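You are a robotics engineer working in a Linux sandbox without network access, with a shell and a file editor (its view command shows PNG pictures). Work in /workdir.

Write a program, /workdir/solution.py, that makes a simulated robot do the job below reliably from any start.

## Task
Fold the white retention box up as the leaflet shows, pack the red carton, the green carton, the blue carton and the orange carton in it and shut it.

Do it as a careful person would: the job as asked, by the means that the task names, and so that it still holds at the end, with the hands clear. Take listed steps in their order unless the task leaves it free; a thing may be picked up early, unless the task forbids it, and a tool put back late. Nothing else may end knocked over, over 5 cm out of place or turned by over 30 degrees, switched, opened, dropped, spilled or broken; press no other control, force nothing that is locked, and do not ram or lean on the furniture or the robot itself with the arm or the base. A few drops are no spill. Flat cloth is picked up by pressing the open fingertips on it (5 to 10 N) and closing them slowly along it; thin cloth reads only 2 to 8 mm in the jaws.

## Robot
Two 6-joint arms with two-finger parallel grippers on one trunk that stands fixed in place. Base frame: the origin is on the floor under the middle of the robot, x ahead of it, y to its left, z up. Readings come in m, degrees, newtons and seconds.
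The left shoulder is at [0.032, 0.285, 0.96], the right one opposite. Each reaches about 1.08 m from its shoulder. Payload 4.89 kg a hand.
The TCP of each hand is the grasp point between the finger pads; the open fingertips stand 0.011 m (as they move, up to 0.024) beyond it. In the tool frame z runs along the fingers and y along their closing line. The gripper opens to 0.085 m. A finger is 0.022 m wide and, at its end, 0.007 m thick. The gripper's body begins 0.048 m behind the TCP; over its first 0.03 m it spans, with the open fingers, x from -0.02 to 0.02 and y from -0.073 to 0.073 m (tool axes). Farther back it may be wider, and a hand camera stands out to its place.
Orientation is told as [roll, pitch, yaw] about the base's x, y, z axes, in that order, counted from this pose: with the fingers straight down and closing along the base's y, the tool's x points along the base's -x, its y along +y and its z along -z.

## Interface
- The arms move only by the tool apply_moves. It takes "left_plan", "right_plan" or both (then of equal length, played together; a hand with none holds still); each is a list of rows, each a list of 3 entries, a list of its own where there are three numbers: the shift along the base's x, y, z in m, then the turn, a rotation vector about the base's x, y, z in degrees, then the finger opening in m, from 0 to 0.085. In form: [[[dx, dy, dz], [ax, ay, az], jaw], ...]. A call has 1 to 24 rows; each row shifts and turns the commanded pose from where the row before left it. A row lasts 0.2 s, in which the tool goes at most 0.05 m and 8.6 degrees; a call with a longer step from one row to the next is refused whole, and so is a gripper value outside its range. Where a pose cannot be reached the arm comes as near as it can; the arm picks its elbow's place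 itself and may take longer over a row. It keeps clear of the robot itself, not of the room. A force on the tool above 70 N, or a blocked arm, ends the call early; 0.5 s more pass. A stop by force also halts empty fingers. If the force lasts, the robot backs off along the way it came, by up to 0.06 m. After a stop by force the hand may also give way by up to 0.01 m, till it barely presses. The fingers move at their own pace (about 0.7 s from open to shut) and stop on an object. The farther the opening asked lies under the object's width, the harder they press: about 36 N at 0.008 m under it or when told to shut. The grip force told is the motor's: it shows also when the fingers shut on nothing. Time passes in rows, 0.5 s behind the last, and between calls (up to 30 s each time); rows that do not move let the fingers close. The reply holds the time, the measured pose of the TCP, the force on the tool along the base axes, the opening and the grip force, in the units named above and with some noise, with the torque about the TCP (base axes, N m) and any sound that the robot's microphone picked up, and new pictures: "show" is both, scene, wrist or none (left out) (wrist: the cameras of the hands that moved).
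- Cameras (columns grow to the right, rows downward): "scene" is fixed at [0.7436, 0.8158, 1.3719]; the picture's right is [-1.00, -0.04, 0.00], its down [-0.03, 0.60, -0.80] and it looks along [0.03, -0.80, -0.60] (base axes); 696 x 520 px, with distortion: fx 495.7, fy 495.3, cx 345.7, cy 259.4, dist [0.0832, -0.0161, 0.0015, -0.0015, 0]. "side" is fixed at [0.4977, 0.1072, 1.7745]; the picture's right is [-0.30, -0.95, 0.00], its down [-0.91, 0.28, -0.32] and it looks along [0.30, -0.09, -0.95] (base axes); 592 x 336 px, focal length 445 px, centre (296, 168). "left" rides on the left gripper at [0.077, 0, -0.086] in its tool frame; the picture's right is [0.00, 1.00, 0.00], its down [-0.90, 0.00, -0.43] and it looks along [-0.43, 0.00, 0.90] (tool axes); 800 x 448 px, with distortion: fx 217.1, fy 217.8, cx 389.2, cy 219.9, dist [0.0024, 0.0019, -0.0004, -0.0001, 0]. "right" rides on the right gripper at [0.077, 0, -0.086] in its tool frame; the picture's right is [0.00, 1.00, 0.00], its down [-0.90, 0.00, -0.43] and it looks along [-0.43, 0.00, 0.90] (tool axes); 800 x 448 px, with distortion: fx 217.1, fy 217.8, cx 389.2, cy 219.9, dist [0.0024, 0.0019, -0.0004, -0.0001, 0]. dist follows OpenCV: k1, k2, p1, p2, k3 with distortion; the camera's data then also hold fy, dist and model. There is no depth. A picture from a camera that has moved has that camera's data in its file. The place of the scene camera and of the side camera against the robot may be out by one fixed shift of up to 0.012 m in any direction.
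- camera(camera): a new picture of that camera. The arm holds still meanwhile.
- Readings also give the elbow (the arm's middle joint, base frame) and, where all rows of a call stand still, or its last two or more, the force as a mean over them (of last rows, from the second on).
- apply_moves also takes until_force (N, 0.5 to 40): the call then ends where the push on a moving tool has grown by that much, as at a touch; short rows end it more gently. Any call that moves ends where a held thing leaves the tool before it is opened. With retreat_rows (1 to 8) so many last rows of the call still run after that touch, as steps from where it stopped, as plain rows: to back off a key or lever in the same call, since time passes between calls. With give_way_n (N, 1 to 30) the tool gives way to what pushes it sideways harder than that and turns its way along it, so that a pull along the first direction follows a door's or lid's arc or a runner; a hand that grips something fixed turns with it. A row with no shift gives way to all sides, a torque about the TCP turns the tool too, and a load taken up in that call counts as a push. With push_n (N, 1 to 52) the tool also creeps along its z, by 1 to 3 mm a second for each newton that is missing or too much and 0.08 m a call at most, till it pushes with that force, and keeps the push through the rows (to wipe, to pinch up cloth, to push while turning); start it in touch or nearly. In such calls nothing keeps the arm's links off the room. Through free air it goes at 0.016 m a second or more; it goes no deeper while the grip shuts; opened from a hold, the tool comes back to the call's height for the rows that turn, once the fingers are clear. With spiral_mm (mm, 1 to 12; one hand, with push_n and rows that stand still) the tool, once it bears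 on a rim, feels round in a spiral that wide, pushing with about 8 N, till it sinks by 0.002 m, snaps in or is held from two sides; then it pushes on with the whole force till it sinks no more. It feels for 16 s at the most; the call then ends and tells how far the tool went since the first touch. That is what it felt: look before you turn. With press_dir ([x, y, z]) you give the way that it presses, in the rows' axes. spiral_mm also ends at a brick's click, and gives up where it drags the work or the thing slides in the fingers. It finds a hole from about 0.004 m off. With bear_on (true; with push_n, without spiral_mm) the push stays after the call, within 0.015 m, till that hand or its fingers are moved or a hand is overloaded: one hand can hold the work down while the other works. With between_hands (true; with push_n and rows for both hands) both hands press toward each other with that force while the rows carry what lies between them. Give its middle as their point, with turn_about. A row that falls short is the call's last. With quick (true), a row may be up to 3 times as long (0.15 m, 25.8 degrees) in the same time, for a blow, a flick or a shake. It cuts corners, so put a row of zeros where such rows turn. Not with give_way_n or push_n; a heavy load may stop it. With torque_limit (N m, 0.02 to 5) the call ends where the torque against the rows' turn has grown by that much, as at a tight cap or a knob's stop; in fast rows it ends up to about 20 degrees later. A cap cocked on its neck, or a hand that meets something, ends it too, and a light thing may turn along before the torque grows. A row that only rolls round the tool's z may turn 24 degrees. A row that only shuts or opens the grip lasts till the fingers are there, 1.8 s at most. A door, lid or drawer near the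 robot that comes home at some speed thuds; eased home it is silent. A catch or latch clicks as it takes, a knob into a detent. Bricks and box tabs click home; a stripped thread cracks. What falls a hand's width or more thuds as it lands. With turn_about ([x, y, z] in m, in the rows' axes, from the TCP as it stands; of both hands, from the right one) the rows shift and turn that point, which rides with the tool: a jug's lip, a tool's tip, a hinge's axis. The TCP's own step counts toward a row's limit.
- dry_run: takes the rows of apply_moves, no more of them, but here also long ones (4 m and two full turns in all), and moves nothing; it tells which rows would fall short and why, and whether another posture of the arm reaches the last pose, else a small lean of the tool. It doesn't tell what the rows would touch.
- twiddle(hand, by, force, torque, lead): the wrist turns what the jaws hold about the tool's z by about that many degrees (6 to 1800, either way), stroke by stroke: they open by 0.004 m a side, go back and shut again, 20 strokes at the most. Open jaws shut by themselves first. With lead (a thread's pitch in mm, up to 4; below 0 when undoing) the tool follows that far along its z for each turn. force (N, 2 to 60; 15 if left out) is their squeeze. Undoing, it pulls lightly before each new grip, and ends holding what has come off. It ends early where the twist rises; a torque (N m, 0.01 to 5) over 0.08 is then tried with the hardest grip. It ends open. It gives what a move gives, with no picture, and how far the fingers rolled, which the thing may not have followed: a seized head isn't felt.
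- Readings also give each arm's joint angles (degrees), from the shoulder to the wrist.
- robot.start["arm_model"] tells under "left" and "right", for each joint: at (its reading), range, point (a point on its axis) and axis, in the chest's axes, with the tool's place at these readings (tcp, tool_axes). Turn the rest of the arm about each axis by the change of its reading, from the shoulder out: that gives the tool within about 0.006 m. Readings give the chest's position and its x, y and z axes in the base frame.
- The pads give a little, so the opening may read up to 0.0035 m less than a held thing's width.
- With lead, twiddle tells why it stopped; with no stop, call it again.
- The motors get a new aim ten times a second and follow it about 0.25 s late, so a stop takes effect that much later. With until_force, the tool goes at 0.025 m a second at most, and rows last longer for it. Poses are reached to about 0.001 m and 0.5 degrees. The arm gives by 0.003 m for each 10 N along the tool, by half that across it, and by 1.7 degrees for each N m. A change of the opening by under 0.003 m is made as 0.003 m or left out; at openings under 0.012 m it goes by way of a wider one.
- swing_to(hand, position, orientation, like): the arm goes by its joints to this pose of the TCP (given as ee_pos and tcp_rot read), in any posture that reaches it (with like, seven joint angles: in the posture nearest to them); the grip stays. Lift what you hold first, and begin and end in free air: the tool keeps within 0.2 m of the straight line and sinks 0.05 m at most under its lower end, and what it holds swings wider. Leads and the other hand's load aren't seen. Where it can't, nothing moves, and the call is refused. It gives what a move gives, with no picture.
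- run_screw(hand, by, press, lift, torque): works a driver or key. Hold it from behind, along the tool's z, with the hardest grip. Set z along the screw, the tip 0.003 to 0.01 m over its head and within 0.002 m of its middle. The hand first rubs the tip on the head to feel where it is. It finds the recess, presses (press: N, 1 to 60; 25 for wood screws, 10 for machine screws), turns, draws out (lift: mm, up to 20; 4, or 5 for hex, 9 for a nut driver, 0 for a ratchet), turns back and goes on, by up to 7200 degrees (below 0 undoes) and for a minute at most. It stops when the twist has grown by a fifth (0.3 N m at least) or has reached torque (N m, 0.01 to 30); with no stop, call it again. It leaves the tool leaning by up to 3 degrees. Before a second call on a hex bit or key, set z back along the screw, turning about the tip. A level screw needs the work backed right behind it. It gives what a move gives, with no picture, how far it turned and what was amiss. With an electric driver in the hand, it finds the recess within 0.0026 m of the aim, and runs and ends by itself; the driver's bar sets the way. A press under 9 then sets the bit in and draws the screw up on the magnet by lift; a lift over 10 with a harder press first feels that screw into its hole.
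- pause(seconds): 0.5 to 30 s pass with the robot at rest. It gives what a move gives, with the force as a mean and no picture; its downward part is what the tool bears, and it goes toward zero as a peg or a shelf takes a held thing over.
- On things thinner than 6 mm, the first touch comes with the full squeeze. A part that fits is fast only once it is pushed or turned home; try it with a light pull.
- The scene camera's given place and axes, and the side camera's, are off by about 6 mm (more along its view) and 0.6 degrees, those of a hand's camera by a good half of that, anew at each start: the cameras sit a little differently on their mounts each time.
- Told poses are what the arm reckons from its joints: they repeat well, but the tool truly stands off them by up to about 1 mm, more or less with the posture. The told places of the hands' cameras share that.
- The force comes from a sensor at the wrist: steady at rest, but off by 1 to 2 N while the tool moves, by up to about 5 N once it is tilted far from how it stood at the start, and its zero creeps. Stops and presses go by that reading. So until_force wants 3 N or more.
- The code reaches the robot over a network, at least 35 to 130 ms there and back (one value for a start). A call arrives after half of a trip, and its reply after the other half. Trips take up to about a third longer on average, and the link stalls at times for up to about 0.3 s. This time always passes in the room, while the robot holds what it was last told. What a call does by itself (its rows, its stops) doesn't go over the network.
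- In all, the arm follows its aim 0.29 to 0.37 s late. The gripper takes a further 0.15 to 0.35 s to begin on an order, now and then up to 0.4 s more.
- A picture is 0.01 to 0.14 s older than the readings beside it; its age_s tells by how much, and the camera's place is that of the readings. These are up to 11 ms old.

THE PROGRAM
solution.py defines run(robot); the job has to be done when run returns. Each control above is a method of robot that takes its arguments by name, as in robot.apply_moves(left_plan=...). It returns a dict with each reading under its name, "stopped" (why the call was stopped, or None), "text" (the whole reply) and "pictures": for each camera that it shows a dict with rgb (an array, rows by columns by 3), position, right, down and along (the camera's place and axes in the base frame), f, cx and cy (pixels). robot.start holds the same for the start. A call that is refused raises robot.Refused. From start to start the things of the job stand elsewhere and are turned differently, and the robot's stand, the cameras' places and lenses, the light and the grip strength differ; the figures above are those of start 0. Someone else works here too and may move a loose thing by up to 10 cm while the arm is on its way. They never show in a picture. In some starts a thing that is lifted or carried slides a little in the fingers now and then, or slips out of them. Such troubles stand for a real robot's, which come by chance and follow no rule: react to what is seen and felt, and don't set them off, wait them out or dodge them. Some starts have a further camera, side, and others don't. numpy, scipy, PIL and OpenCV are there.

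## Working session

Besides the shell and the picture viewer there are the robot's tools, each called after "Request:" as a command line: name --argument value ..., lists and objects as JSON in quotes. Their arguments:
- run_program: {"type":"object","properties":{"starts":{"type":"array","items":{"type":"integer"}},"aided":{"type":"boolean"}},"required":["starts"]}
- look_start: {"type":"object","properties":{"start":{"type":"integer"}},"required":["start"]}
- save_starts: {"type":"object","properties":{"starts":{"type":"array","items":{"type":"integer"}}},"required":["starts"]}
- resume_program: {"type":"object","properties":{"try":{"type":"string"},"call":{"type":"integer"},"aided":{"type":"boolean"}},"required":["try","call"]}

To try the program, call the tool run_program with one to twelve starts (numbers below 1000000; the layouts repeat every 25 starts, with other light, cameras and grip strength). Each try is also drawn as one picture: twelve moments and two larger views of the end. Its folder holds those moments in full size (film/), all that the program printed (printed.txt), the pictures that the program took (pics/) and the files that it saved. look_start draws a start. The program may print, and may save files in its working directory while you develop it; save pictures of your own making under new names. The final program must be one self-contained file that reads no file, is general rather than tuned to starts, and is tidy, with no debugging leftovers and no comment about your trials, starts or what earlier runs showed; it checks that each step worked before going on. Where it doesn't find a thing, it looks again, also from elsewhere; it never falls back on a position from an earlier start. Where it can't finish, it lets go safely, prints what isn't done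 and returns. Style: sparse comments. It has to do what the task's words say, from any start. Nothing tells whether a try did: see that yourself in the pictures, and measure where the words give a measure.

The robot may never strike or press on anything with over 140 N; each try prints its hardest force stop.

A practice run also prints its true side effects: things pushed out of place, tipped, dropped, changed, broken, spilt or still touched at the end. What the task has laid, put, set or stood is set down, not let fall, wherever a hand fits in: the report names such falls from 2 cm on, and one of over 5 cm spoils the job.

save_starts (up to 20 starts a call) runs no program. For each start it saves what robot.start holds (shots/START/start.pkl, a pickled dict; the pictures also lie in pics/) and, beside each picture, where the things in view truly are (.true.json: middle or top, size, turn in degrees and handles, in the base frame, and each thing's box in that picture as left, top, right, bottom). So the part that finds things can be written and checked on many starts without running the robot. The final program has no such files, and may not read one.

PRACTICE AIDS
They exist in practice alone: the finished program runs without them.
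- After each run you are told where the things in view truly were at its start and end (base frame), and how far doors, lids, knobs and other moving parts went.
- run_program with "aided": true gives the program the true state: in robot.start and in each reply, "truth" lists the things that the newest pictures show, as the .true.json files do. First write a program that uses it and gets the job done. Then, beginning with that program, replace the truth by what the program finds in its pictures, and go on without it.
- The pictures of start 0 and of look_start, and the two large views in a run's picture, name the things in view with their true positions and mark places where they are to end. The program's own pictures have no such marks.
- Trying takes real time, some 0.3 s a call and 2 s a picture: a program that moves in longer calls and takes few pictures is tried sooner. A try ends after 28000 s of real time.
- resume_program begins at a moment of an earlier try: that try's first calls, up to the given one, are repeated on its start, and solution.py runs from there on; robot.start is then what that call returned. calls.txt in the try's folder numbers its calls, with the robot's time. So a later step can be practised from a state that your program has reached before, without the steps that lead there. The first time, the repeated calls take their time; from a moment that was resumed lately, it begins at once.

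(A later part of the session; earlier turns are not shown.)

```bash
cd /workdir; cat src/4_fold.py
```

```text
# Looking round

def survey(b):
    """Finds the table's edge and the flat blank, and mirrors the scene if the lid lies to the right."""
    for y in (330, 220, 440):
        b.rest(L, F, y=y)
        pictures = b.shoot(L, F)
        views = b.views(pictures)
        edges = [table_edge(view) for view in views]
        if None in edges or np.ptp(edges) > 15:
            continue
        b.edge = np.mean(edges)
        b.state[:3] = b.edge + 200, 0, 0
        b.state = locate(b.state, views, (150, 300), range(0, 360, 4), 10)
        if support(b.state, views) > 0.4:
            if cos(b.state[2]) < 0:
                b.face(-1)
                b.state[1:3] = -b.state[1], 180 - b.state[2]
            b.state[2] = (b.state[2] + 180) % 360 - 180
            return b.views(pictures)
    raise Halt('the blank was not found')


def viewpoint(b, hand):
    spot = vec(25, -110, 135) if hand == F else vec(55, 160, 235) if b.angle('back') > 8 else vec(25, 160, 135)
    poses = [b.at(spot, tool(180, -lean, 8 * OUT[hand])) for lean in range(0, 41, 8)]
    return next((pose for pose in poses if reachable(hand, pose)), poses[-1])


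def inspect(b, *hands):
    """Looks at the box from above."""
    goals = {h: viewpoint(b, h) for h in hands}
    b.go({h: [b.risen(h, b.local(goal.p)[2] - 30)] for h, goal in goals.items()})
    b.go({h: b.via(h, goal) for h, goal in goals.items()}, still=2)
    return b.look(*hands)


def overview(b):
    try:
        return inspect(b, L, F)
    except Blocked:
        b.rest(L, F, y=250)
        b.look(L, F)
        return inspect(b, L, F)


def calibrate(b, survey_views):
    """Fits the hand cameras' mounts to several views of the flat blank."""
    views = overview(b)
    for camera, lean, x, y, z in ((90, 25, 0, 130, 110), (130, 0, 40, 140, 150)):
        b.go({h: [b.at(vec(x, 30 + out * y, z), tool(out * camera, 0, out * lean))] for h, out in OUT.items()}, still=2)
        views += b.views(b.shoot(L, F))
    b.state = refine(b.state, views, 0.5, reaches=(8, 6, 4, 3, 2, 2, 1.5), mounts=b.mounts)
    if support(b.state, views) < 0.7:
        raise Halt('the blank does not match its outline')
    for view in survey_views:
        view.correct(b.mounts[view.name])
    b.edge = np.mean([table_edge(view) or b.edge for view in survey_views])
    overview(b)


# Placing the box with its near side over the table's edge, where a finger gets under it

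def work_place(b):
    return vec(max(b.edge + 53, 618), -20, 0)


def slide(b, hands, slack=0):
    """Takes the hands along as if they were fixed to the box on its way to the work place."""
    grips = {h: (b.local(b.pose(h).p), b.axes.T @ b.pose(h).R) for h in hands}
    paths = {h: [] for h in hands}
    for place in np.linspace(b.state[:3], work_place(b) - [slack, 0, 0], 7)[1:]:
        b.state[:3] = place
        for h, (p, R) in grips.items():
            paths[h].append(Pose(b.origin + b.axes @ p, b.axes @ R, b.jaw[h]))
    b.go(paths, step=14, twist=3, still=1)


def notches(b):
    """For each hand, the fingertips' pose in one of two opposite notches of the flat blank."""
    def notch(hand, sx, lean, out, z):
        p, way = ((100.3, -140.7), (11, -11)) if hand == F else ((120.5, 140.7), (19, 8))
        x, y = p + out * vec(*way)
        return b.at(vec(sx * x - 11, y, z), tool(180, -lean * (sx > 0)), corner=(11, 0))

    for lean in range(0, 37, 6):
        pairs = [{h: partial(notch, h, sx * OUT[h], lean) for h in (F, L)} for sx in SIDE]
        pairs = [pair for pair in pairs if all(reachable(h, pose(1, 0), pose(1, 130)) for h, pose in pair.items())]
        if pairs:
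            return min(pairs, key=lambda pair: max(pose(1, 0).p[0] for pose in pair.values()))
    raise Halt('the blank is out of reach')


def slide_flat(b):
    b.go({h: b.via(h, pose(1, 130)) for h, pose in notches(b).items()}, still=2)
    b.look(L, F)
    pair = notches(b)
    b.go({h: [pose(1, 60), pose(1, 6)] for h, pose in pair.items()})
    depth = {}
    for h, pose in pair.items():
        b.move(h, pose(1, -3.5), step=1.2, until_force=4)
        depth[h] = b.pose(h).p[2] - pose(1, 0).p[2]
        if depth[h] > 0.7:
            raise Blocked('a finger came down on the blank')
    b.go({h: [pose(0, depth[h])] for h, pose in pair.items()}, step=8)
    slide(b, pair, slack=4)
    b.go({h: [pose(0.4, 0), pose(0.6, 60)] for h, pose in pair.items()})


def slide_by_wall(b, sx):
    def pose(z, jaw):
        return b.at(vec(sx * 91.4, -15, z), tool(-90), jaw)

    opening = 30 + 106 * abs(cos(b.angle(SIDE[sx])))
    b.expect({SIDE[sx]: b.angle(SIDE[sx])})
    b.move(F, *b.via(F, pose(110, opening)), pose(62, opening), still=2)
    b.feel(F, pose(30, opening))
    b.move(F, pose(30, 2), still=2)
    slide(b, [F])
    b.move(F, b.by(F, jaw=30), still=2)
    b.move(F, pose(100, 30))


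def withdraw(b):
    """Frees both hands after a move that went wrong."""
    b.go({h: [b.by(h, jaw=b.width(h) + 18 if 1 < b.jaw[h] < 60 else None)] for h in (L, F)}, still=2)
    b.go({h: [b.by(h, -60 * b.axes.T @ b.pose(h).R[:, 2])] for h in (L, F)}, step=15)


def attempt(b, act, *arguments):
    """Does one step, frees the hands if it goes wrong, and looks at the outcome."""
    try:
        act(b, *arguments)
    except Blocked:
        withdraw(b)
    return overview(b)


def place(b, margin):
    for _ in range(6):
        if (abs(b.state[:3] - work_place(b)) < [margin, 2.5 * margin, margin / 2]).all():
            return
        upright = [sx for sx, side in SIDE.items() if b.angle(side) > 62]
        attempt(b, partial(slide_by_wall, sx=upright[-1]) if upright else slide_flat)
    raise Halt("the box did not come to the table's edge")


# Folding

def fold(b, act, least, margin=15):
    """Repeats a step on the creases that rest under their least angle."""
    for tries in range(3):
        short = [name for name in least if b.angle(name) < least[name]]
        if not short:
            return
        place(b, margin)
        attempt(b, act, short, tries)
    for name in least:
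        if b.angle(name) < least[name] - 5:
            raise Halt(f'the {name} panel does not stay folded')


def hold(b, hand, x, y, R, force=35, jaw=0):
    """Pins the card to the table; the other hand then looks where it has settled."""
    b.move(hand, *b.via(hand, b.at(vec(x, y, 100), R, jaw)), b.at(vec(x, y, 68), R, jaw))
    b.feel(hand, b.at(vec(x, y, 14), R, jaw))
    b.press(hand, force, bear_on=True)
    b.look(F if hand == L else L)


def unhold(b, hand):
    b.move(hand, b.by(hand, 20 * UP), b.by(hand, vec(0, 30 * OUT[hand], 90)))


def crack_far_side(b, _, tries):
    """Pins the far side and tilts the rest of the blank, so that this side stands off the table afterwards."""
    R, top = tool(180, -40, -8), 42 + 4 * tries

    def pose(a, out=0):
        return b.at(vec(91.4 - 235.8 * cos(a) - out, -25, 235.8 * sin(a)) + 20 * R[:, 2], R, corner=(-11, 0))

    hold(b, L, 112, 10, tool(90, 0, 10), force=25)
    b.expect({'far': 15})
    b.move(F, b.at(vec(-120, -130, 110), tool(180, 0, -10)), b.shifted(pose(0, 27), 70 * UP), pose(-1, 27), pose(-1))
    b.move(F, *map(pose, np.linspace(0, top, 8)), still=2)
    b.dwell(1.5)
    b.move(F, *map(pose, np.linspace(top, 16, 4)[1:]))
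    b.move(L, b.by(L, 40 * UP))
    b.move(F, pose(8), pose(-1), pose(-1, 35), b.shifted(pose(0, 35), 80 * UP))


def raise_side(b, sx, top):
    def beside(r, z, lean):
        return b.at(vec(sx * (91.4 + r), -25, z), tool(180, sx * lean, -8), corner=(sx * 11, 0))

    def against(a, lean, depth):
        slope = max(a, 90 - lean)
        return beside(53 * cos(a) + 1.5 * sin(a) - depth * cos(slope),
                      1.5 + 53 * sin(a) - 1.5 * cos(a) - depth * sin(slope), lean)

    side = SIDE[sx]
    if b.angle(side) > 60:
        first = [(b.angle(side) - 12, 12, 12)]
    else:
        first = [(-8, 40, 14), (60, 25, 12)] if sx < 0 else [(20, 8, 15), (55, 8, 12)]
    path = [against(*k) for k in graded(22, *first, (110, 12, 12), (140, 5, 12), (top, 5, 12))]
    passing = b.at(vec(sx * 120, -130, 110), tool(180, 0, -10))
    b.expect({side: 90, f'{side} front ear': -35, f'{side} back ear': -35})
    b.move(F, passing, b.shifted(path[0], vec(sx * 25, 0, 85)), b.shifted(path[0], vec(sx * 20, 0, 0)))
    b.move(F, *path, still=2)
    b.dwell(3)
    b.move(F, against(130, 8, 12), against(110, 10, 12), against(80, 10, 12), beside(40, 90, 5), passing)


def raise_sides(b, short, tries):
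    hold(b, L, 0, 30, tool(90, 0, 30))
    for sx, side in SIDE.items():
        if side in short:
            raise_side(b, sx, 163 + 2 * tries)
    unhold(b, L)


def fork(b, hand, pose, start, top, rest, seconds, lead=6):
    """Turns a panel that lies between the almost shut fingers past its angle, and brings it back."""
    b.move(hand, pose(start, 6), still=2)
    b.move(hand, *[pose(a, 6, lead=lead) for a in np.linspace(start, top, 2 + int(top - start) // 8)[1:]], still=2)
    b.dwell(seconds)
    b.move(hand, *[pose(a, 6, lead=ahead) for a, ahead in graded(9, (top, lead), (rest, 0))[1:]])
    b.move(hand, pose(rest, 25), still=2)


def fold_ear(b, hand, sx, top, rest):
    sy = OUT[hand]
    name = f'{SIDE[sx]} {END[sy]} ear'
    start = b.angle(name)

    def pose(a, jaw, z=33, lead=0):
        return b.at(vec(sx * (91.4 - 47 * sin(a)), sy * (73.2 + 47 * cos(a)), z),
                    tool(90 * sy + sx * sy * (a + lead) + 180 * (sx < 0)), jaw)

    b.expect({name: rest, SIDE[sx]: 88})
    b.move(hand, *b.via(hand, pose(start, 50, 90)), pose(start, 50, 66), still=2)
    b.feel(hand, pose(start, 50))
    fork(b, hand, pose, start, top, rest + 2, 3, lead=9.5)
    b.move(hand, pose(rest + 2, 25, 90))


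def fold_ears(b, short, tries):
    hand, helper = (F, L) if 'front' in short[0] else (L, F)
    if helper == L:
        hold(b, L, 0, 30, tool(90, 0, 30))
    else:
        hold(b, F, -20, -15, tool(-90, -8, -27))
    top, rest = (139, 80) if hand == F else (151, 89)
    for name in short:
        fold_ear(b, hand, -1 if 'near' in name else 1, top + 3 * tries, rest)
    unhold(b, helper)


def lift(b, hand, r, x, top):
    """Raises the front or the back wall with a finger that reaches under it from beyond the table's edge."""
    sy, R = OUT[hand], tool(180, -55)
    x = min(x, b.local(vec(b.edge, b.origin[1] + sy * (76.5 + r), 0))[0] - 19)

    def pose(a, out=0):
        p = vec(x - out, sy * (76.5 + r * cos(a) + 1.5 * sin(a)), 1.5 + r * sin(a) - 1.5 * cos(a))
        return b.at(p + 18 * R[:, 2], R, corner=(-11, -7 * sy))

    b.move(hand, b.at(vec(-150, sy * (50 + r), b.tip(hand)[2]), tool(180, -30, 10 * sy)),
           b.shifted(pose(0, 32), 60 * UP), pose(-2, 32), pose(-2))
    b.move(hand, *map(pose, np.linspace(0, top, 14)), still=2)
    b.dwell(2)
    b.move(hand, *map(pose, np.linspace(top, 0.4 * top, 5)[1:]), pose(0.4 * top, 36))


def sweep(b):
    """Rolls the wall top and the inner wall over the upright front wall, and lets them spring back."""
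    def pose(wall, top, inner, r, lean, gap=0):
        angles = np.cumsum([wall, top, inner])
        normal = vec(0, -sin(angles[2]), -cos(angles[2]))
        p = vec(-30, -76.5 - cos(angles) @ [53.1, 6.8, r], 1.5 + sin(angles) @ [53.1, 6.8, r])
        return b.touching(p + normal * (1.5 + gap), normal, tool(180, 0, -lean))

    b.expect({'front': 52, 'top': 52, 'near': 89, 'far': 89})
    b.assume({'inner': 22})
    b.move(F, b.at(vec(-60, -215, 130), tool(180, -10, -25)), b.at(vec(-70, -215, 70), tool(180, -20, -35)),
           pose(40, 0, 0, 39, 56, 12), pose(44, 0, 0, 39, 56))
    b.move(F, *chain(pose, 6, (44, 0, 0, 39, 56), (90, 0, 0, 32, 42)), still=1)
    b.move(F, *chain(pose, 8, (90, 0, 0, 32, 42), (90, 50, 8, 11, 26)), still=1)
    b.move(F, *chain(pose, 6, (90, 50, 8, 11, 26), (90, 97, 12, 13, 5)), still=1)
    b.dwell(1.5)
    b.move(F, *chain(pose, 4, (90, 97, 12, 13, 5), (90, 97, 14, 26, 5), (90, 97, 42, 38, 5)), still=1)
    b.dwell(1.5)
    b.move(F, *chain(pose, 7, (90, 97, 42, 38, 5), (53, 56, 20, 34, 30)), pose(53, 56, 20, 34, 30, 15))


def tuck(b):
    """One finger keeps the front wall upright while the other closes the inner wall down against it."""
    def pose(y, z, lean, gap, jaw=None):
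        straddle = b.at(vec(-30, y, z), tool(180, 0, -lean), gap, (0, -gap / 2))
        return straddle if jaw is None else straddle._replace(jaw=jaw)

    b.move(F, b.at(vec(-30, -115, 125), tool(180, 0, -35), 85), still=3)
    b.look(F)
    if b.angle('top') + b.angle('inner') < 50:
        raise Blocked('the inner wall is not bent enough')
    b.expect({'front': 88, 'top': 75})
    b.move(F, pose(-140, 70, 35, 85), pose(-118, 36, 35, 85))
    b.move(F, pose(-78, 40, 35, 85), step=8, still=1)
    for z, lean, gap in ((36, 35, 62.3), (31.2, 29.5, 60.3), (27.6, 24, 56.2), (24.8, 18.5, 50.5), (22.6, 13.3, 43.5),
                         (20.8, 8.8, 35.6), (20, 4.6, 27.3), (17, 0, 21)):
        b.move(F, pose(-78, z, lean, gap), step=10, still=1)
    b.move(F, *[pose(-78, z, 0, gap, jaw) for z, gap, jaw in graded(8, (17.5, 20, 12), (23, 10, 0))], still=1)
    b.move(F, pose(-78, 17, 0, 10, 0), step=2, still=1)
    pinched = b.width(F)
    b.move(F, b.by(F, jaw=max(30, pinched + 15)), still=2)
    b.move(F, b.by(F, 70 * UP))
    if not 6 < pinched < 14:
        raise Blocked('the inner wall did not go down')


def seat(b):
    """Presses on the wall top until both tabs are in their slots."""
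    for x in (-10, 20, -30):
        b.move(F, b.at(vec(x, -73, 85), tool()), still=3)
        b.move(F, b.at(vec(x, -73, 62), tool()))
        b.press(F, 40, still=4)
        height = b.tip(F)[2]
        b.move(F, b.by(F, 40 * UP))
        if b.heard.count('click') >= 2:
            break
    else:
        if height > 55.5:
            raise Blocked('the tabs did not click home')
    b.assume({'front': 90, 'top': 94, 'inner': 86, 'near': 90, 'far': 90, 'near front ear': 90, 'far front ear': 90})


def fold_front(b, *_):
    hold(b, L, 28, 18, tool(90, 5, 25))
    if b.angle('front') < 38:
        b.expect({'front': 48})
        lift(b, F, 88, -86, 88)
        inspect(b, F)
        if b.angle('front') < 38:
            raise Blocked('the front wall did not rise')
    if b.angle('top') + b.angle('inner') < 55:
        sweep(b)
    tuck(b)
    seat(b)
    b.expect({'front': 90})
    unhold(b, L)


def hold_for_lid(b):
    hold(b, F, 12, -10, tool(-90, 12, -18))


def raise_back(b, *_):
    """Swings the back wall upright; it springs back to about a third of that."""
    hold_for_lid(b)
    b.expect({'back': 37, 'lid': 8})
    if b.angle('flap') < 20:
        lift(b, L, 215, -78, 92)
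    else:
        lift(b, L, 170, -88.5, 92)
    b.move(L, b.by(L, vec(-30, 15, 70)))
    unhold(b, F)


class Lid:
    """The lid's frame: x as in the box, u along it from its hinge, n out of its inner face."""

    def __init__(self, b, back, lid):
        self.b, self.axes = b, turn(back + lid - 90, 0, 0)
        self.hinge = vec(0, 76.5 + 53.2 * cos(back), 1.5 + 53.2 * sin(back))

    def point(self, x, u, n):
        return self.hinge + self.axes @ vec(x, -n, u)

    def at(self, x, u, n, R, jaw=0):
        return self.b.at(self.point(x, u, n), self.axes @ R, jaw)


def fork_wing(b, lid, sx):
    def pose(a, jaw, u=106, lead=0):
        return lid.at(sx * (87 + 33 * cos(a)), u, 33 * sin(a), tool(180 - sx * (a + lead), 0, -12 * sin(a)), jaw)

    start = b.angle(f'{SIDE[sx]} wing')
    b.expect({f'{SIDE[sx]} wing': 59})
    b.move(L, lid.at(0, 240, 20, tool()), pose(start, 70, 215), still=2)
    b.move(L, pose(start, 70))
    fork(b, L, pose, start, 105, 60, 1.5)
    b.move(L, pose(60, 25, 215))


def fork_flap(b, lid, top):
    def pose(a, jaw, out=0, lead=0):
        r = 24 + out * cos(30)
        return lid.at(-25 - out * sin(30), 143 + r * cos(a), r * sin(a), turn(a + lead, 0, 0) @ tool(180, -30), jaw)

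    start = b.angle('flap')
    b.expect({'flap': 58})
    b.move(L, lid.at(0, 240, 20, tool()), pose(start, 60, 45), still=2)
    b.move(L, pose(start, 60))
    fork(b, L, pose, start, top, 60, 1.5)
    b.move(L, pose(60, 25, 45))


def fork_lid_parts(b, short, tries):
    hold_for_lid(b)
    lid = Lid(b, b.angle('back'), b.angle('lid'))
    b.expect({name: b.angle(name) for name in ('back', 'lid')})
    for sx, side in SIDE.items():
        if f'{side} wing' in short:
            fork_wing(b, lid, sx)
    if 'flap' in short:
        fork_flap(b, lid, 105 + 4 * tries)
    unhold(b, F)


def press_wing(b, sx, top):
    """Leans a wing inward, lays the lid on the table by it and presses it almost flat."""
    back, lid = b.angle('back'), b.angle('lid')

    def pose(raised, x, n, lean):
        return b.at(Lid(b, raised * back, raised * lid).point(sx * x, 85, n), tool(180, sx * lean), corner=(sx * 11, 0))

    def on_wing(a):
        return pose(0, 87 + 33.7 * cos(a) + 1.5 * sin(a), 33.7 * sin(a) - 1.5 * cos(a), 5)

    b.expect({f'{SIDE[sx]} wing': 87, 'back': 25, 'lid': 5})
    b.move(L, pose(1, 130, 100, 8), pose(1, 130, 20, 8))
    b.move(L, pose(1, 108, 20, 8), pose(1, 80, 30, 8), step=8, still=1)
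    b.move(L, *[pose(raised, 80, 30, 8) for raised in np.linspace(1, 0, 7)[1:]], still=1)
    b.move(L, *map(on_wing, np.linspace(112, top, 7)), still=2)
    b.dwell(3)
    b.move(L, *map(on_wing, np.linspace(top, 110, 5)[1:]),
           pose(0.4, 82, 30, 8), pose(0.4, 115, 30, 8), pose(0.4, 115, 110, 8))


def press_wings(b, short, tries):
    hold(b, F, 0, -5, tool(-90, 0, -18), force=42, jaw=84)
    for name in short:
        if b.bent:
            inspect(b, L)
        press_wing(b, -1 if 'near' in name else 1, 157 + 2 * tries)
    unhold(b, F)
```

```bash
cd /workdir; cat src/5_pack.py; cat src/dev.py src/build src/x2.py show
```

```text
# Cartons

def search(b, colours):
    """Finds cartons on the table, from as many viewpoints as it takes."""
    best = {}
    for lean, y in ((28, 300), (0, 330), (18, 480), (18, 160)):
        b.rest(L, F, lean=lean, y=y)
        views = b.views(b.shoot(L, F))
        for colour in colours:
            carton = find_carton(views, colour, b.edge)
            if carton and (colour not in best or carton.misfit < best[colour].misfit):
                best[colour] = carton
        if len(best) == len(colours) and all(carton.misfit < 2.5 for carton in best.values()):
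            break
    b.cartons.update(best)
    for colour in colours:
        if colour not in best:
            raise Halt(f'the {colour} carton was not found')


def spot(b, hand, colour):
    """Looks at a carton from close above; whether it is clearly seen where it was expected."""
    before, carton = b.cartons[colour], find_carton(b.views(b.shoot(hand)), colour, b.edge)
    if carton is None:
        search(b, [colour])
        return False
    b.cartons[colour] = carton
    return carton.misfit < 3 and norm(carton.p - before.p) < 25


class Grasp:
    def __init__(self, carton, hand, quarter, lean, skew):
        camera = carton.yaw + 90 * quarter + skew
        along, across = vec(cos(camera), sin(camera), 0), vec(-sin(camera), cos(camera), 0)
        self.hand, self.width, self.R = hand, carton.size[1 - quarter % 2], tool(camera, *lean * along[:2])
        self.opening = min(85, self.width + 20 + abs(skew))
        self.height = max(carton.size[2] - 14, 4 + 11 * abs(sin(lean)))
        self.tip = vec(*carton.p[:2], TABLE + self.height) - 7 * sin(lean) * along
        self.feet = np.array([self.tip + a * along + k * (self.opening / 2 + 8) * across
                              for a, k in product((-11, 0, 11, 25 * sin(lean)), (-1, 1))])
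        self.awkward = abs(lean) + 30 * (quarter % 2) + 2 * abs(skew)

    def at(self, up=0, jaw=None, shift=0):
        return tip_at(self.tip + up * UP + shift, self.R, self.width)._replace(jaw=jaw or self.width - 10)


def choose_grasp(b, colour):
    carton, options = b.cartons[colour], []
    for hand, quarter, lean, skew in product((L, F), range(4), (0, 12, -12, 24, -24, 34, -34, 44, -44, -54), (0, -20, 20)):
        grasp = Grasp(carton, hand, quarter, lean, skew)
        if reachable(hand, grasp.at(), grasp.at(80)):
            room = min([other.distance(grasp.feet) for name, other in b.cartons.items() if name != colour] + [8])
            roll = abs(posture(hand, grasp.at())[1])
            options.append((grasp.awkward - 12 * room + roll / 30 + 80 * (OUT[hand] * carton.p[1] < 0), grasp))
    if not options:
        raise Halt(f'the {colour} carton is out of reach')
    return min(options, key=lambda option: option[0])[1]


def pick(b, colour):
    for _ in range(6):
        grasp = choose_grasp(b, colour)
        hand = grasp.hand
        if b.tip(hand)[2] > 120 and norm(b.pose(hand).p - grasp.tip) > 200:
            b.rest(L, F)
        b.move(hand, *b.via(hand, grasp.at(80, 85)), still=2)
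        if not spot(b, hand, colour):
            continue
        grasp = choose_grasp(b, colour)
        if grasp.hand != hand:
            continue
        b.move(hand, *b.via(hand, grasp.at(28, grasp.opening)), still=2)
        if b.move(hand, grasp.at(0, grasp.opening), step=5, until_force=8):
            b.move(hand, grasp.at(), still=2)
            if abs(b.width(hand) - grasp.width) < 5:
                return grasp
            b.move(hand, b.by(hand, jaw=grasp.opening), still=2)
        b.move(hand, b.by(hand, 80 * UP))
    raise Halt(f'the {colour} carton could not be gripped')


def carry(b, grasp, way, goal, opening):
    """Takes the gripped carton low along the way and sets it down."""
    hand = grasp.hand
    b.move(hand, grasp.at(28), step=20, holding=True)
    b.move(hand, *b.via(hand, way[0]), *way[1:], step=30, holding=True, still=1)
    b.move(hand, b.shifted(goal, 22 * UP), step=20, holding=True)
    b.move(hand, b.shifted(goal, -3 * UP), step=4, holding=True, until_force=4)
    b.move(hand, b.by(hand, 0.7 * UP, opening), still=2)
    b.move(hand, b.by(hand, 90 * UP), still=1)


def let_go(b):
    """Sets down whatever is gripped and lifts the hands."""
    for hand in (L, F):
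        if b.jaw[hand] > 10 and b.width(hand) > b.jaw[hand] + 4:
            b.move(hand, b.by(hand, (6 - b.tip(hand)[2]) * UP), step=4, until_force=4)
    withdraw(b)


def in_the_way(b, p, margin):
    """Whether the flat blank passes near this point on its way to the work place."""
    for x, y, yaw in np.linspace(b.state[:3], work_place(b), 12):
        q = (p - [x, y, 0]) @ turn(0, 0, yaw)
        if norm(np.maximum(abs(q[:2] - [0, 64]) - [145, 254], 0)) < margin:
            return True
    return False


def park(b, colour, grasp):
    """Sets a gripped carton down where it is out of the way and easy to reach."""
    hand, carton = grasp.hand, b.cartons[colour]
    spots = [vec(b.edge + x, OUT[hand] * y, carton.p[2]) for x, y in product((90, 180, 270), (400, 470, 540))]
    spots = [p for p in spots if not in_the_way(b, p, 80)
             and all(norm(other.p - p) > 100 for name, other in b.cartons.items() if name != colour)
             and reachable(hand, tip_at(p, tool()), grasp.at(30, shift=p - carton.p))]
    if not spots:
        raise Halt(f'there is no free place for the {colour} carton')
    goal = min(spots, key=lambda p: norm(p - carton.p))
    b.cartons[colour] = carton._replace(p=goal)
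    carry(b, grasp, [grasp.at(28, shift=goal - carton.p)], grasp.at(shift=goal - carton.p), grasp.opening)
    spot(b, hand, colour)


def clear_way(b):
    for _ in range(10):
        colours = [colour for colour, carton in b.cartons.items() if in_the_way(b, carton.p, 65)]
        if not colours:
            return b.rest(L, F)
        colour = max(colours, key=lambda c: abs(b.cartons[c].p[1]))
        try:
            park(b, colour, pick(b, colour))
        except (Blocked, Slipped):
            let_go(b)
            search(b, [colour])
    raise Halt("a carton stays in the blank's way")


def put_in(b, colour, slots):
    grasp = pick(b, colour)
    for _ in range(2):
        if grasp.awkward:
            park(b, colour, grasp)
            grasp = pick(b, colour)
    x, y = slots[colour] = max((slot for slot in product((38, -38), (28, -26)) if slot not in slots.values()),
                               key=lambda slot: OUT[grasp.hand] * slot[1])

    def pose(x, y, up, lean=0):
        return b.at(vec(x, y, grasp.height + up), tool(180, 0, lean), grasp.width)._replace(jaw=grasp.at().jaw)

    if grasp.hand == L:
        way = [pose(220, max(b.tip(L)[1], 300), 28), pose(220, 70, 28), pose(150, 20, 35), pose(140, 20, 68)]
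    else:
        way = [pose(40, -150, 28), pose(40, -125, 68)]
    lean = 5 if y < 0 else -3
    carry(b, grasp, way + [pose(x, y, 68, lean)], pose(x, y, 3, lean), grasp.width + 5)


def in_box(b, views, colour):
    return any((abs(b.local(view.ground(pixels.mean(0), TABLE + 24))[:2]) < [88, 70]).all()
               for view in views for pixels in patches(view, colour))


def pack(b, colour, slots):
    for _ in range(4):
        try:
            put_in(b, colour, slots)
        except (Blocked, Slipped):
            let_go(b)
        b.rest(L, F)
        if in_box(b, overview(b), colour):
            del b.cartons[colour]
            return
        slots.pop(colour, None)
        search(b, [colour])
    raise Halt(f'the {colour} carton did not get into the box')


# Shutting

def shut(b, *_):
    """L raises the back wall and lowers the lid; F holds the box at first and then guides the flap in."""
    def behind(back, angle, u, x, lean_x, lean_y, gap=0):
        lid = Lid(b, back, angle)
        return b.touching(lid.point(x, u, -1.5 - gap), lid.axes[:, 1], tool(90, lean_x, lean_y))

    def lower(start, end, u_start, u_end):
        stages = graded(2 + (end - start) // 4, (start, u_start), (end, u_end))[1:]
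        b.move(L, *[behind(90, a, u, 0, 0, max(80 - a, 12)) for a, u in stages], still=1)

    def at_flap(distance, height):
        return b.at(vec(0, 76.5 - distance, 54.6 + height), tool(-90, 0, -10), corner=(-11, 0))

    back, angle, ledge, press = b.angle('back'), b.angle('lid'), tool(-90, 0, -45), tool(-90, 0, -20)
    b.go({F: b.via(F, b.at(vec(-15, -90, 120), ledge)),
          L: [b.at(vec(-170, 260, 235), tool(135, -40)), b.at(vec(-170, 220, 120), tool(90, -60))]})
    b.move(F, b.at(vec(-15, -73, 64), ledge, corner=(11, 0)))
    b.press(F, 35, bear_on=True)
    b.expect({'back': 88, 'lid': 88})
    b.move(L, behind(back, angle, 110, -140, -55, 0, 10), behind(back, angle, 110, -74, -55, 0, 28))
    b.move(L, *chain(behind, 8, (back, angle, 110, -74, -55, 0, 15), (90, 0, 100, -74, -50, 10, 0)), still=1)
    b.move(L, *chain(behind, 5, (90, 0, 100, -74, -50, 10), (90, 10, 80, -68, -30, 35), (90, 28, 56, 0, 0, 48)), still=1)
    lower(28, 42, 56, 56)
    lower(42, 53, 56, 56)
    b.move(F, b.by(F, 18 * UP), step=6)
    b.move(F, b.by(F, vec(0, -50, 5)), still=1)
    lower(53, 68, 56, 48)
    b.move(F, at_flap(195, 18), at_flap(172, 14))
    b.move(F, at_flap(162, 10), at_flap(150, 6), at_flap(138, 5), step=3, still=1)
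    lower(68, 79, 48, 48)
    b.move(F, at_flap(160, 8), step=8)
    lower(79, 89, 48, 48)
    b.move(F, b.at(vec(0, -90, 105), press), b.at(vec(0, -52, 90), press))
    b.move(L, b.by(L, vec(0, 30, 60)))
    b.move(F, b.at(vec(0, -52, 59.5), press), step=3, still=2)
    b.dwell(2)
    b.move(F, b.by(F, 60 * UP), step=5)
    b.expect({'flap': 90, 'near wing': 90, 'far wing': 90})


def push_in(b):
    """Pushes the shut box clear of the table's edge."""
    R, distance = tool(180, -25), b.edge + 110 - b.origin[0]
    b.rest(L)
    b.move(F, b.at(vec(-125, 0, 100), R), b.at(vec(-108, 0, 22), R, corner=(-11, 0)))
    b.move(F, b.at(vec(distance - 93, 0, 22), R, corner=(-11, 0)), step=8, still=1)
    b.move(F, b.by(F, vec(-25, 0, 0)), b.by(F, vec(-30, 0, 110)))
    b.state[:2] += distance * b.axes[:2, 0]


def prepare(b):
    views = survey(b)
    search(b, list(HUES))
    clear_way(b)
    place(b, 8)
    calibrate(b, views)


def finish(b):
    attempt(b, push_in)
    b.rest(L, F)


def job(b):
    slots = {}
    return [
        ("bring the blank to the table's edge", prepare),
        ('crease the far side', partial(fold, act=crack_far_side, least={'far': 9}, margin=9)),
        ('fold the sides up', partial(fold, act=raise_sides, least={'near': 88, 'far': 88}, margin=25)),
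        ('fold the front ears in', partial(fold, act=fold_ears, least={'near front ear': 75, 'far front ear': 75}, margin=25)),
        ('fold the back ears in', partial(fold, act=fold_ears, least={'far back ear': 86, 'near back ear': 86}, margin=25)),
        ('fold and lock the front wall', partial(fold, act=fold_front, least={'front': 84, 'inner': 80}, margin=5)),
        ('fold the back wall up', partial(fold, act=raise_back, least={'back': 25}, margin=7)),
        ('fold the wings and the flap', partial(fold, act=fork_lid_parts, least={'near wing': 45, 'far wing': 45, 'flap': 50})),
        ('set the wings upright', partial(fold, act=press_wings, least={'near wing': 87, 'far wing': 87})),
        ('raise the back wall again', partial(fold, act=raise_back, least={'back': 30}, margin=9)),
        *[(f'pack the {colour} carton', partial(pack, colour=colour, slots=slots)) for colour in HUES],
        ('shut the lid', partial(fold, act=shut, least={'back': 84, 'lid': 84, 'near wing': 70, 'far wing': 70})),
        ("push the box away from the table's edge", finish),
    ]


def run(robot):
    b = Bot(robot)
    steps = job(b)
    try:
        while steps:
            steps[0][1](b)
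            steps.pop(0)
    except (Halt, robot.Refused) as trouble:
        print(f'Stopped: {trouble}. Not done: {"; ".join(name for name, _ in steps)}.')
        try:
            let_go(b)
            b.rest(L, F)
        except (Halt, robot.Refused):
            print('The hands could not be moved clear.')
# ---- development only
import pickle, hashlib, sys, time, traceback
np.set_printoptions(precision=1, suppress=True, linewidth=200)
_log = []; TRUTH = {}; FRESH = set(); LOOKS = []; SNAPS = []; CALLS = [0]; RESUME = None; STOP = None; FULL = True
def print(*a):
    _log.append(' '.join(str(x) for x in a)); open('log.txt', 'w').write('\n'.join(_log) + '\n')
NAMES = {'near': 'left side', 'far': 'right side', 'near front ear': 'left front ear', 'far front ear': 'right front ear', 'near back ear': 'left back ear', 'far back ear': 'right back ear',
         'front': 'front wall', 'top': 'wall top', 'inner': 'inner wall', 'back': 'back wall', 'lid': 'lid', 'near wing': 'left lid wing', 'far wing': 'right lid wing', 'flap': 'lid flap'}
def abbr(n): return ''.join(w[0] for w in n.split()).upper() if ' ' in n else n
def true_name(n, side): n = NAMES[n]; return 'white retention box ' + (n if side > 0 else n.replace('left', 'X').replace('right', 'left').replace('X', 'right'))
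def true_state(truth, side):
    t = truth['white retention box']; x = np.zeros(17); x[:3] = t['centre'][0] * 1000, side * t['centre'][1] * 1000, t['yaw'] if side > 0 else (360 - t['yaw']) % 360 - 180
    for n, k in BLANK.slot.items(): x[k] = truth.get(true_name(n, side), {'now': 0})['now']
    return x
def caller():
    f = sys._getframe(2)
    while f.f_code.co_name in ('move', 'feel', 'press', 'go', '_go', 'look', '_look', 'inspect', 'shoot', 'overview', 'fork') and f.f_back: f = f.f_back
    return f.f_code.co_name
def sim(b): return type(b.robot).__name__ == 'Sim'
O = {n: getattr(Bot, n) for n in ('note', 'go', 'look', 'shoot', 'views')}
def _note(b, o):
    CALLS[0] += 1; t = o.get('truth')
    if t:
        for x in (t.get('things', t) if isinstance(t, dict) else t): TRUTH[x['name']] = x; FRESH.add(x['name'])
    if o.get('heard'): print('   heard', o['heard'])
    if o.get('stopped') and 'as much' not in o['stopped']: print('   stop:', o['stopped'][:90])
    return O['note'](b, o)
def _go(b, paths, **kw):
    try: return O['go'](b, paths, **kw)
    except Halt as e: print('  !!', type(e).__name__, str(e)[:80], 'in', caller()); raise
    finally:
        if len(paths) == 1 and (kw.get('still') or kw.get('until_force')):
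            h = list(paths)[0]; print('  .', caller(), CALLS[0], h[0], 'tip', b.tip(h), 'F', b.axes.T @ b.mirror @ b.reading[b.real[h] + '_contact_force'], 'w %.1f' % b.width(h))
def _shoot(b, *cams):
    FRESH.clear(); pics = O['shoot'](b, *cams)
    if TRUTH and not sim(b) and FULL and b.mounts[L].any(): O['shoot'](b, 'scene')
    if not sim(b):
        LOOKS.append(dict(tag=caller(), call=CALLS[0], side=b.side, truth=dict(TRUTH), fresh=set(FRESH), state=b.state.copy(), bent=set(b.bent), mounts=dict(b.mounts), edge=b.edge,
                          pics={n: {**{k: v for k, v in p.items() if k != 'rgb'}, 'md5': hashlib.md5(np.ascontiguousarray(p['rgb'])).hexdigest()} for n, p in pics.items()}))
        pickle.dump(LOOKS, open('looks.pkl', 'wb'))
    return pics
def _look(b, *hands):
    bent = set(b.bent); t = time.process_time(); views = []
    if sim(b): b.shoot(*hands); b.state = true_state(TRUTH, b.side); b.bent = set()
    else:
        try: views = O['look'](b, *hands)
        except Halt: print('  !! look failed', len(LOOKS) - 1); raise
    s = 'L%d %s t=%.0f %s' % (len(LOOKS) - 1, caller(), b.reading['time_s'], b.state[:3])
    if views: s += ' sup %.2f cpu %.0f' % (support(b.state, views), time.process_time() - t)
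    tr = true_state(TRUTH, b.side) if TRUTH else None
    if TRUTH: s += ' err %s' % (b.state - tr)[:3]
    for n, k in BLANK.slot.items():
        known = TRUTH and true_name(n, b.side) in FRESH
        if n in bent or known and abs(tr[k] - b.state[k]) > 3: s += ' %s=%.0f' % (abbr(n), b.state[k]) + ('(%.0f)' % tr[k] if known else '')
    print(s); return views
def spy(b, tag, names, hand=None, cams=('scene', L, F)):
    FRESH.clear(); O['shoot'](b, *cams); tr = true_state(TRUTH, b.side)
    print('  spy', tag, CALLS[0], tr[:3], *['%s=%.0f' % (abbr(n), tr[BLANK.slot[n]]) for n in names if true_name(n, b.side) in FRESH], *(('tip', b.tip(hand), 'F', b.axes.T @ b.mirror @ b.reading[b.real[hand] + '_contact_force']) if hand else ()))
Bot.note, Bot.go, Bot.look, Bot.shoot = _note, _go, _look, _shoot
_find, _job, _run, _choose = find_carton, job, run, choose_grasp
def find_carton(views, colour, edge):
    c = _find(views, colour, edge); t = TRUTH.get(colour + ' carton')
    print('  carton', colour, c and (c.p[:2], round(c.yaw), int(c.size[2]), round(c.misfit, 1)), c and t and c.p[:2] - np.array(t['centre'][:2]) * [1000, 1000 * views[0].handed])
    return c
def choose_grasp(b, colour):
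    g = _choose(b, colour); print('  grasp', colour, g.hand, g.awkward); return g
def job(b):
    steps = _job(b); slots = steps[10][1].keywords['slots']
    def wrap(i, f):
        def g(b):
            SNAPS.append(dict(step=i, call=CALLS[0] + (RESUME or {}).get('call', 0), side=b.side, state=b.state.tolist(), edge=b.edge and float(b.edge), mounts={k: v.tolist() for k, v in b.mounts.items()}, heard=b.heard,
                              cartons={k: (c.p.tolist(), float(c.yaw), c.size.tolist()) for k, c in b.cartons.items()}, slots=dict(slots), jaw={k: float(v) for k, v in b.jaw.items()}))
            pickle.dump(SNAPS, open('snaps.pkl', 'wb')); print('== step', i, steps[i][0], 'call', CALLS[0], *(('edge %.1f' % b.edge, b.mounts) if i == 1 else ()))
            try: f(b)
            except Halt: raise
            except Exception: print(traceback.format_exc()); raise
        return g
    if sim(b): use_truth(b)
    if RESUME:
        b.face(RESUME['side']); b.state = np.array(RESUME['state']); b.edge = RESUME['edge']; b.mounts = {k: np.array(v) for k, v in RESUME['mounts'].items()}; b.heard = RESUME['heard']; b.jaw = RESUME['jaw']
        b.cartons = {k: Carton(np.array(p), y, np.array(s), 0) for k, (p, y, s) in RESUME['cartons'].items()}; slots.update(RESUME['slots'])
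    steps = steps[:STOP] + [('end', lambda b: None)]
    return [(n, wrap(i, f)) for i, (n, f) in enumerate(steps)][(RESUME or {}).get('step', 0):]
def use_truth(b):
    g = globals(); b.note(b.robot.start); b.face(1 if cos(TRUTH['white retention box']['yaw']) > 0 else -1); b.edge = b.robot.edge; b.state = true_state(TRUTH, b.side)
    carton = lambda views, n, edge: Carton(b.mirror @ TRUTH[n + ' carton']['centre'] * 1000, b.side * TRUTH[n + ' carton']['yaw'], vec(66, 36, 21), 0)
    b.cartons = {n: carton(0, n, 0) for n in HUES}; Bot.views = lambda b, p: []
    g.update(survey=lambda b: b.rest(L, F), calibrate=lambda b, v: None, find_carton=carton, in_box=lambda b, v, n: (abs(b.local(carton(0, n, 0).p)[:2]) < [88, 70]).all())
#!/usr/bin/env python
"""build [final | dev] [stop=N] [resume=RUN:STEP]"""
import sys, glob, pickle
src = ''.join(open(f).read() for f in sorted(glob.glob('/workdir/src/[1-5]_*.py'))); opts = dict(a.split('=') for a in sys.argv[2:])
if sys.argv[1] == 'dev':
    src += open('/workdir/src/dev.py').read()
    if 'exp' in opts: src += open('/workdir/src/%s.py' % opts['exp']).read()
    if 'stop' in opts: src += 'STOP = %s\n' % opts['stop']
    if 'resume' in opts:
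        run, step = opts['resume'].split(':'); d = glob.glob('/workdir/runs/%s*' % run)[0]
        snap = [s for s in pickle.load(open(d + '/snaps.pkl', 'rb')) if s['step'] == int(step)][0]; src += 'RESUME = %r\n' % snap; print(d, 'call', snap['call'])
open(opts.get('out', '/workdir/solution.py'), 'w').write(src)
def sweep(b):
    def pose(wall, top, inner, r, lean, gap=0):
        angles = np.cumsum([wall, top, inner])
        normal = vec(0, -sin(angles[2]), -cos(angles[2]))
        p = vec(-30, -76.5 - cos(angles) @ [53.1, 6.8, r], 1.5 + sin(angles) @ [53.1, 6.8, r])
        return b.touching(p + normal * (1.5 + gap), normal, tool(180, 0, -lean))
    N = ['front', 'top', 'inner', 'near', 'far', 'near front ear', 'far front ear']
    b.move(F, b.at(vec(-60, -215, 130), tool(180, -10, -25)), b.at(vec(-70, -215, 70), tool(180, -20, -35)), pose(40, 0, 0, 39, 56, 12), pose(44, 0, 0, 39, 56))
    keys = [(44, 0, 0, 39, 56), (90, 0, 0, 32, 42), (90, 25, 4, 21.5, 34), (90, 50, 8, 11, 26), (87, 62, 9, 11, 21), (86, 75, 10, 11.5, 15), (86, 88, 11, 12, 10), (87, 98, 12, 13, 5), (90, 97, 14, 26, 5), (90, 97, 32, 34, 5), (90, 97, 42, 38, 5)]
    for a, c in zip(keys, keys[1:]):
        b.move(F, *chain(pose, 4, a, c)); spy(b, c, N, F)
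        if norm(vec(*b.reading[b.real[F] + '_contact_force'])) > 45: break
    raise Halt('end')
#!/bin/bash
# show RUN_start [from-step] [extra grep -v]
grep -v '^  \. \(slide\|hold\|pick\|carry\|rest\|fold_ear\|raise_side\|crack\|inspect\|attempt\|calib\|survey\|search\|fork\|fold_front\)' /workdir/runs/$1/log.txt | grep -v '^  carton\|^  grasp\|held thing left' | sed -n "/== step ${2:-0} /,/== step ${3:-99} /p" | sed 's/ cpu [0-9]//; s/  */ /g; s/\[ /[/g; s/ \]/]/g' | cut -c1-170
```

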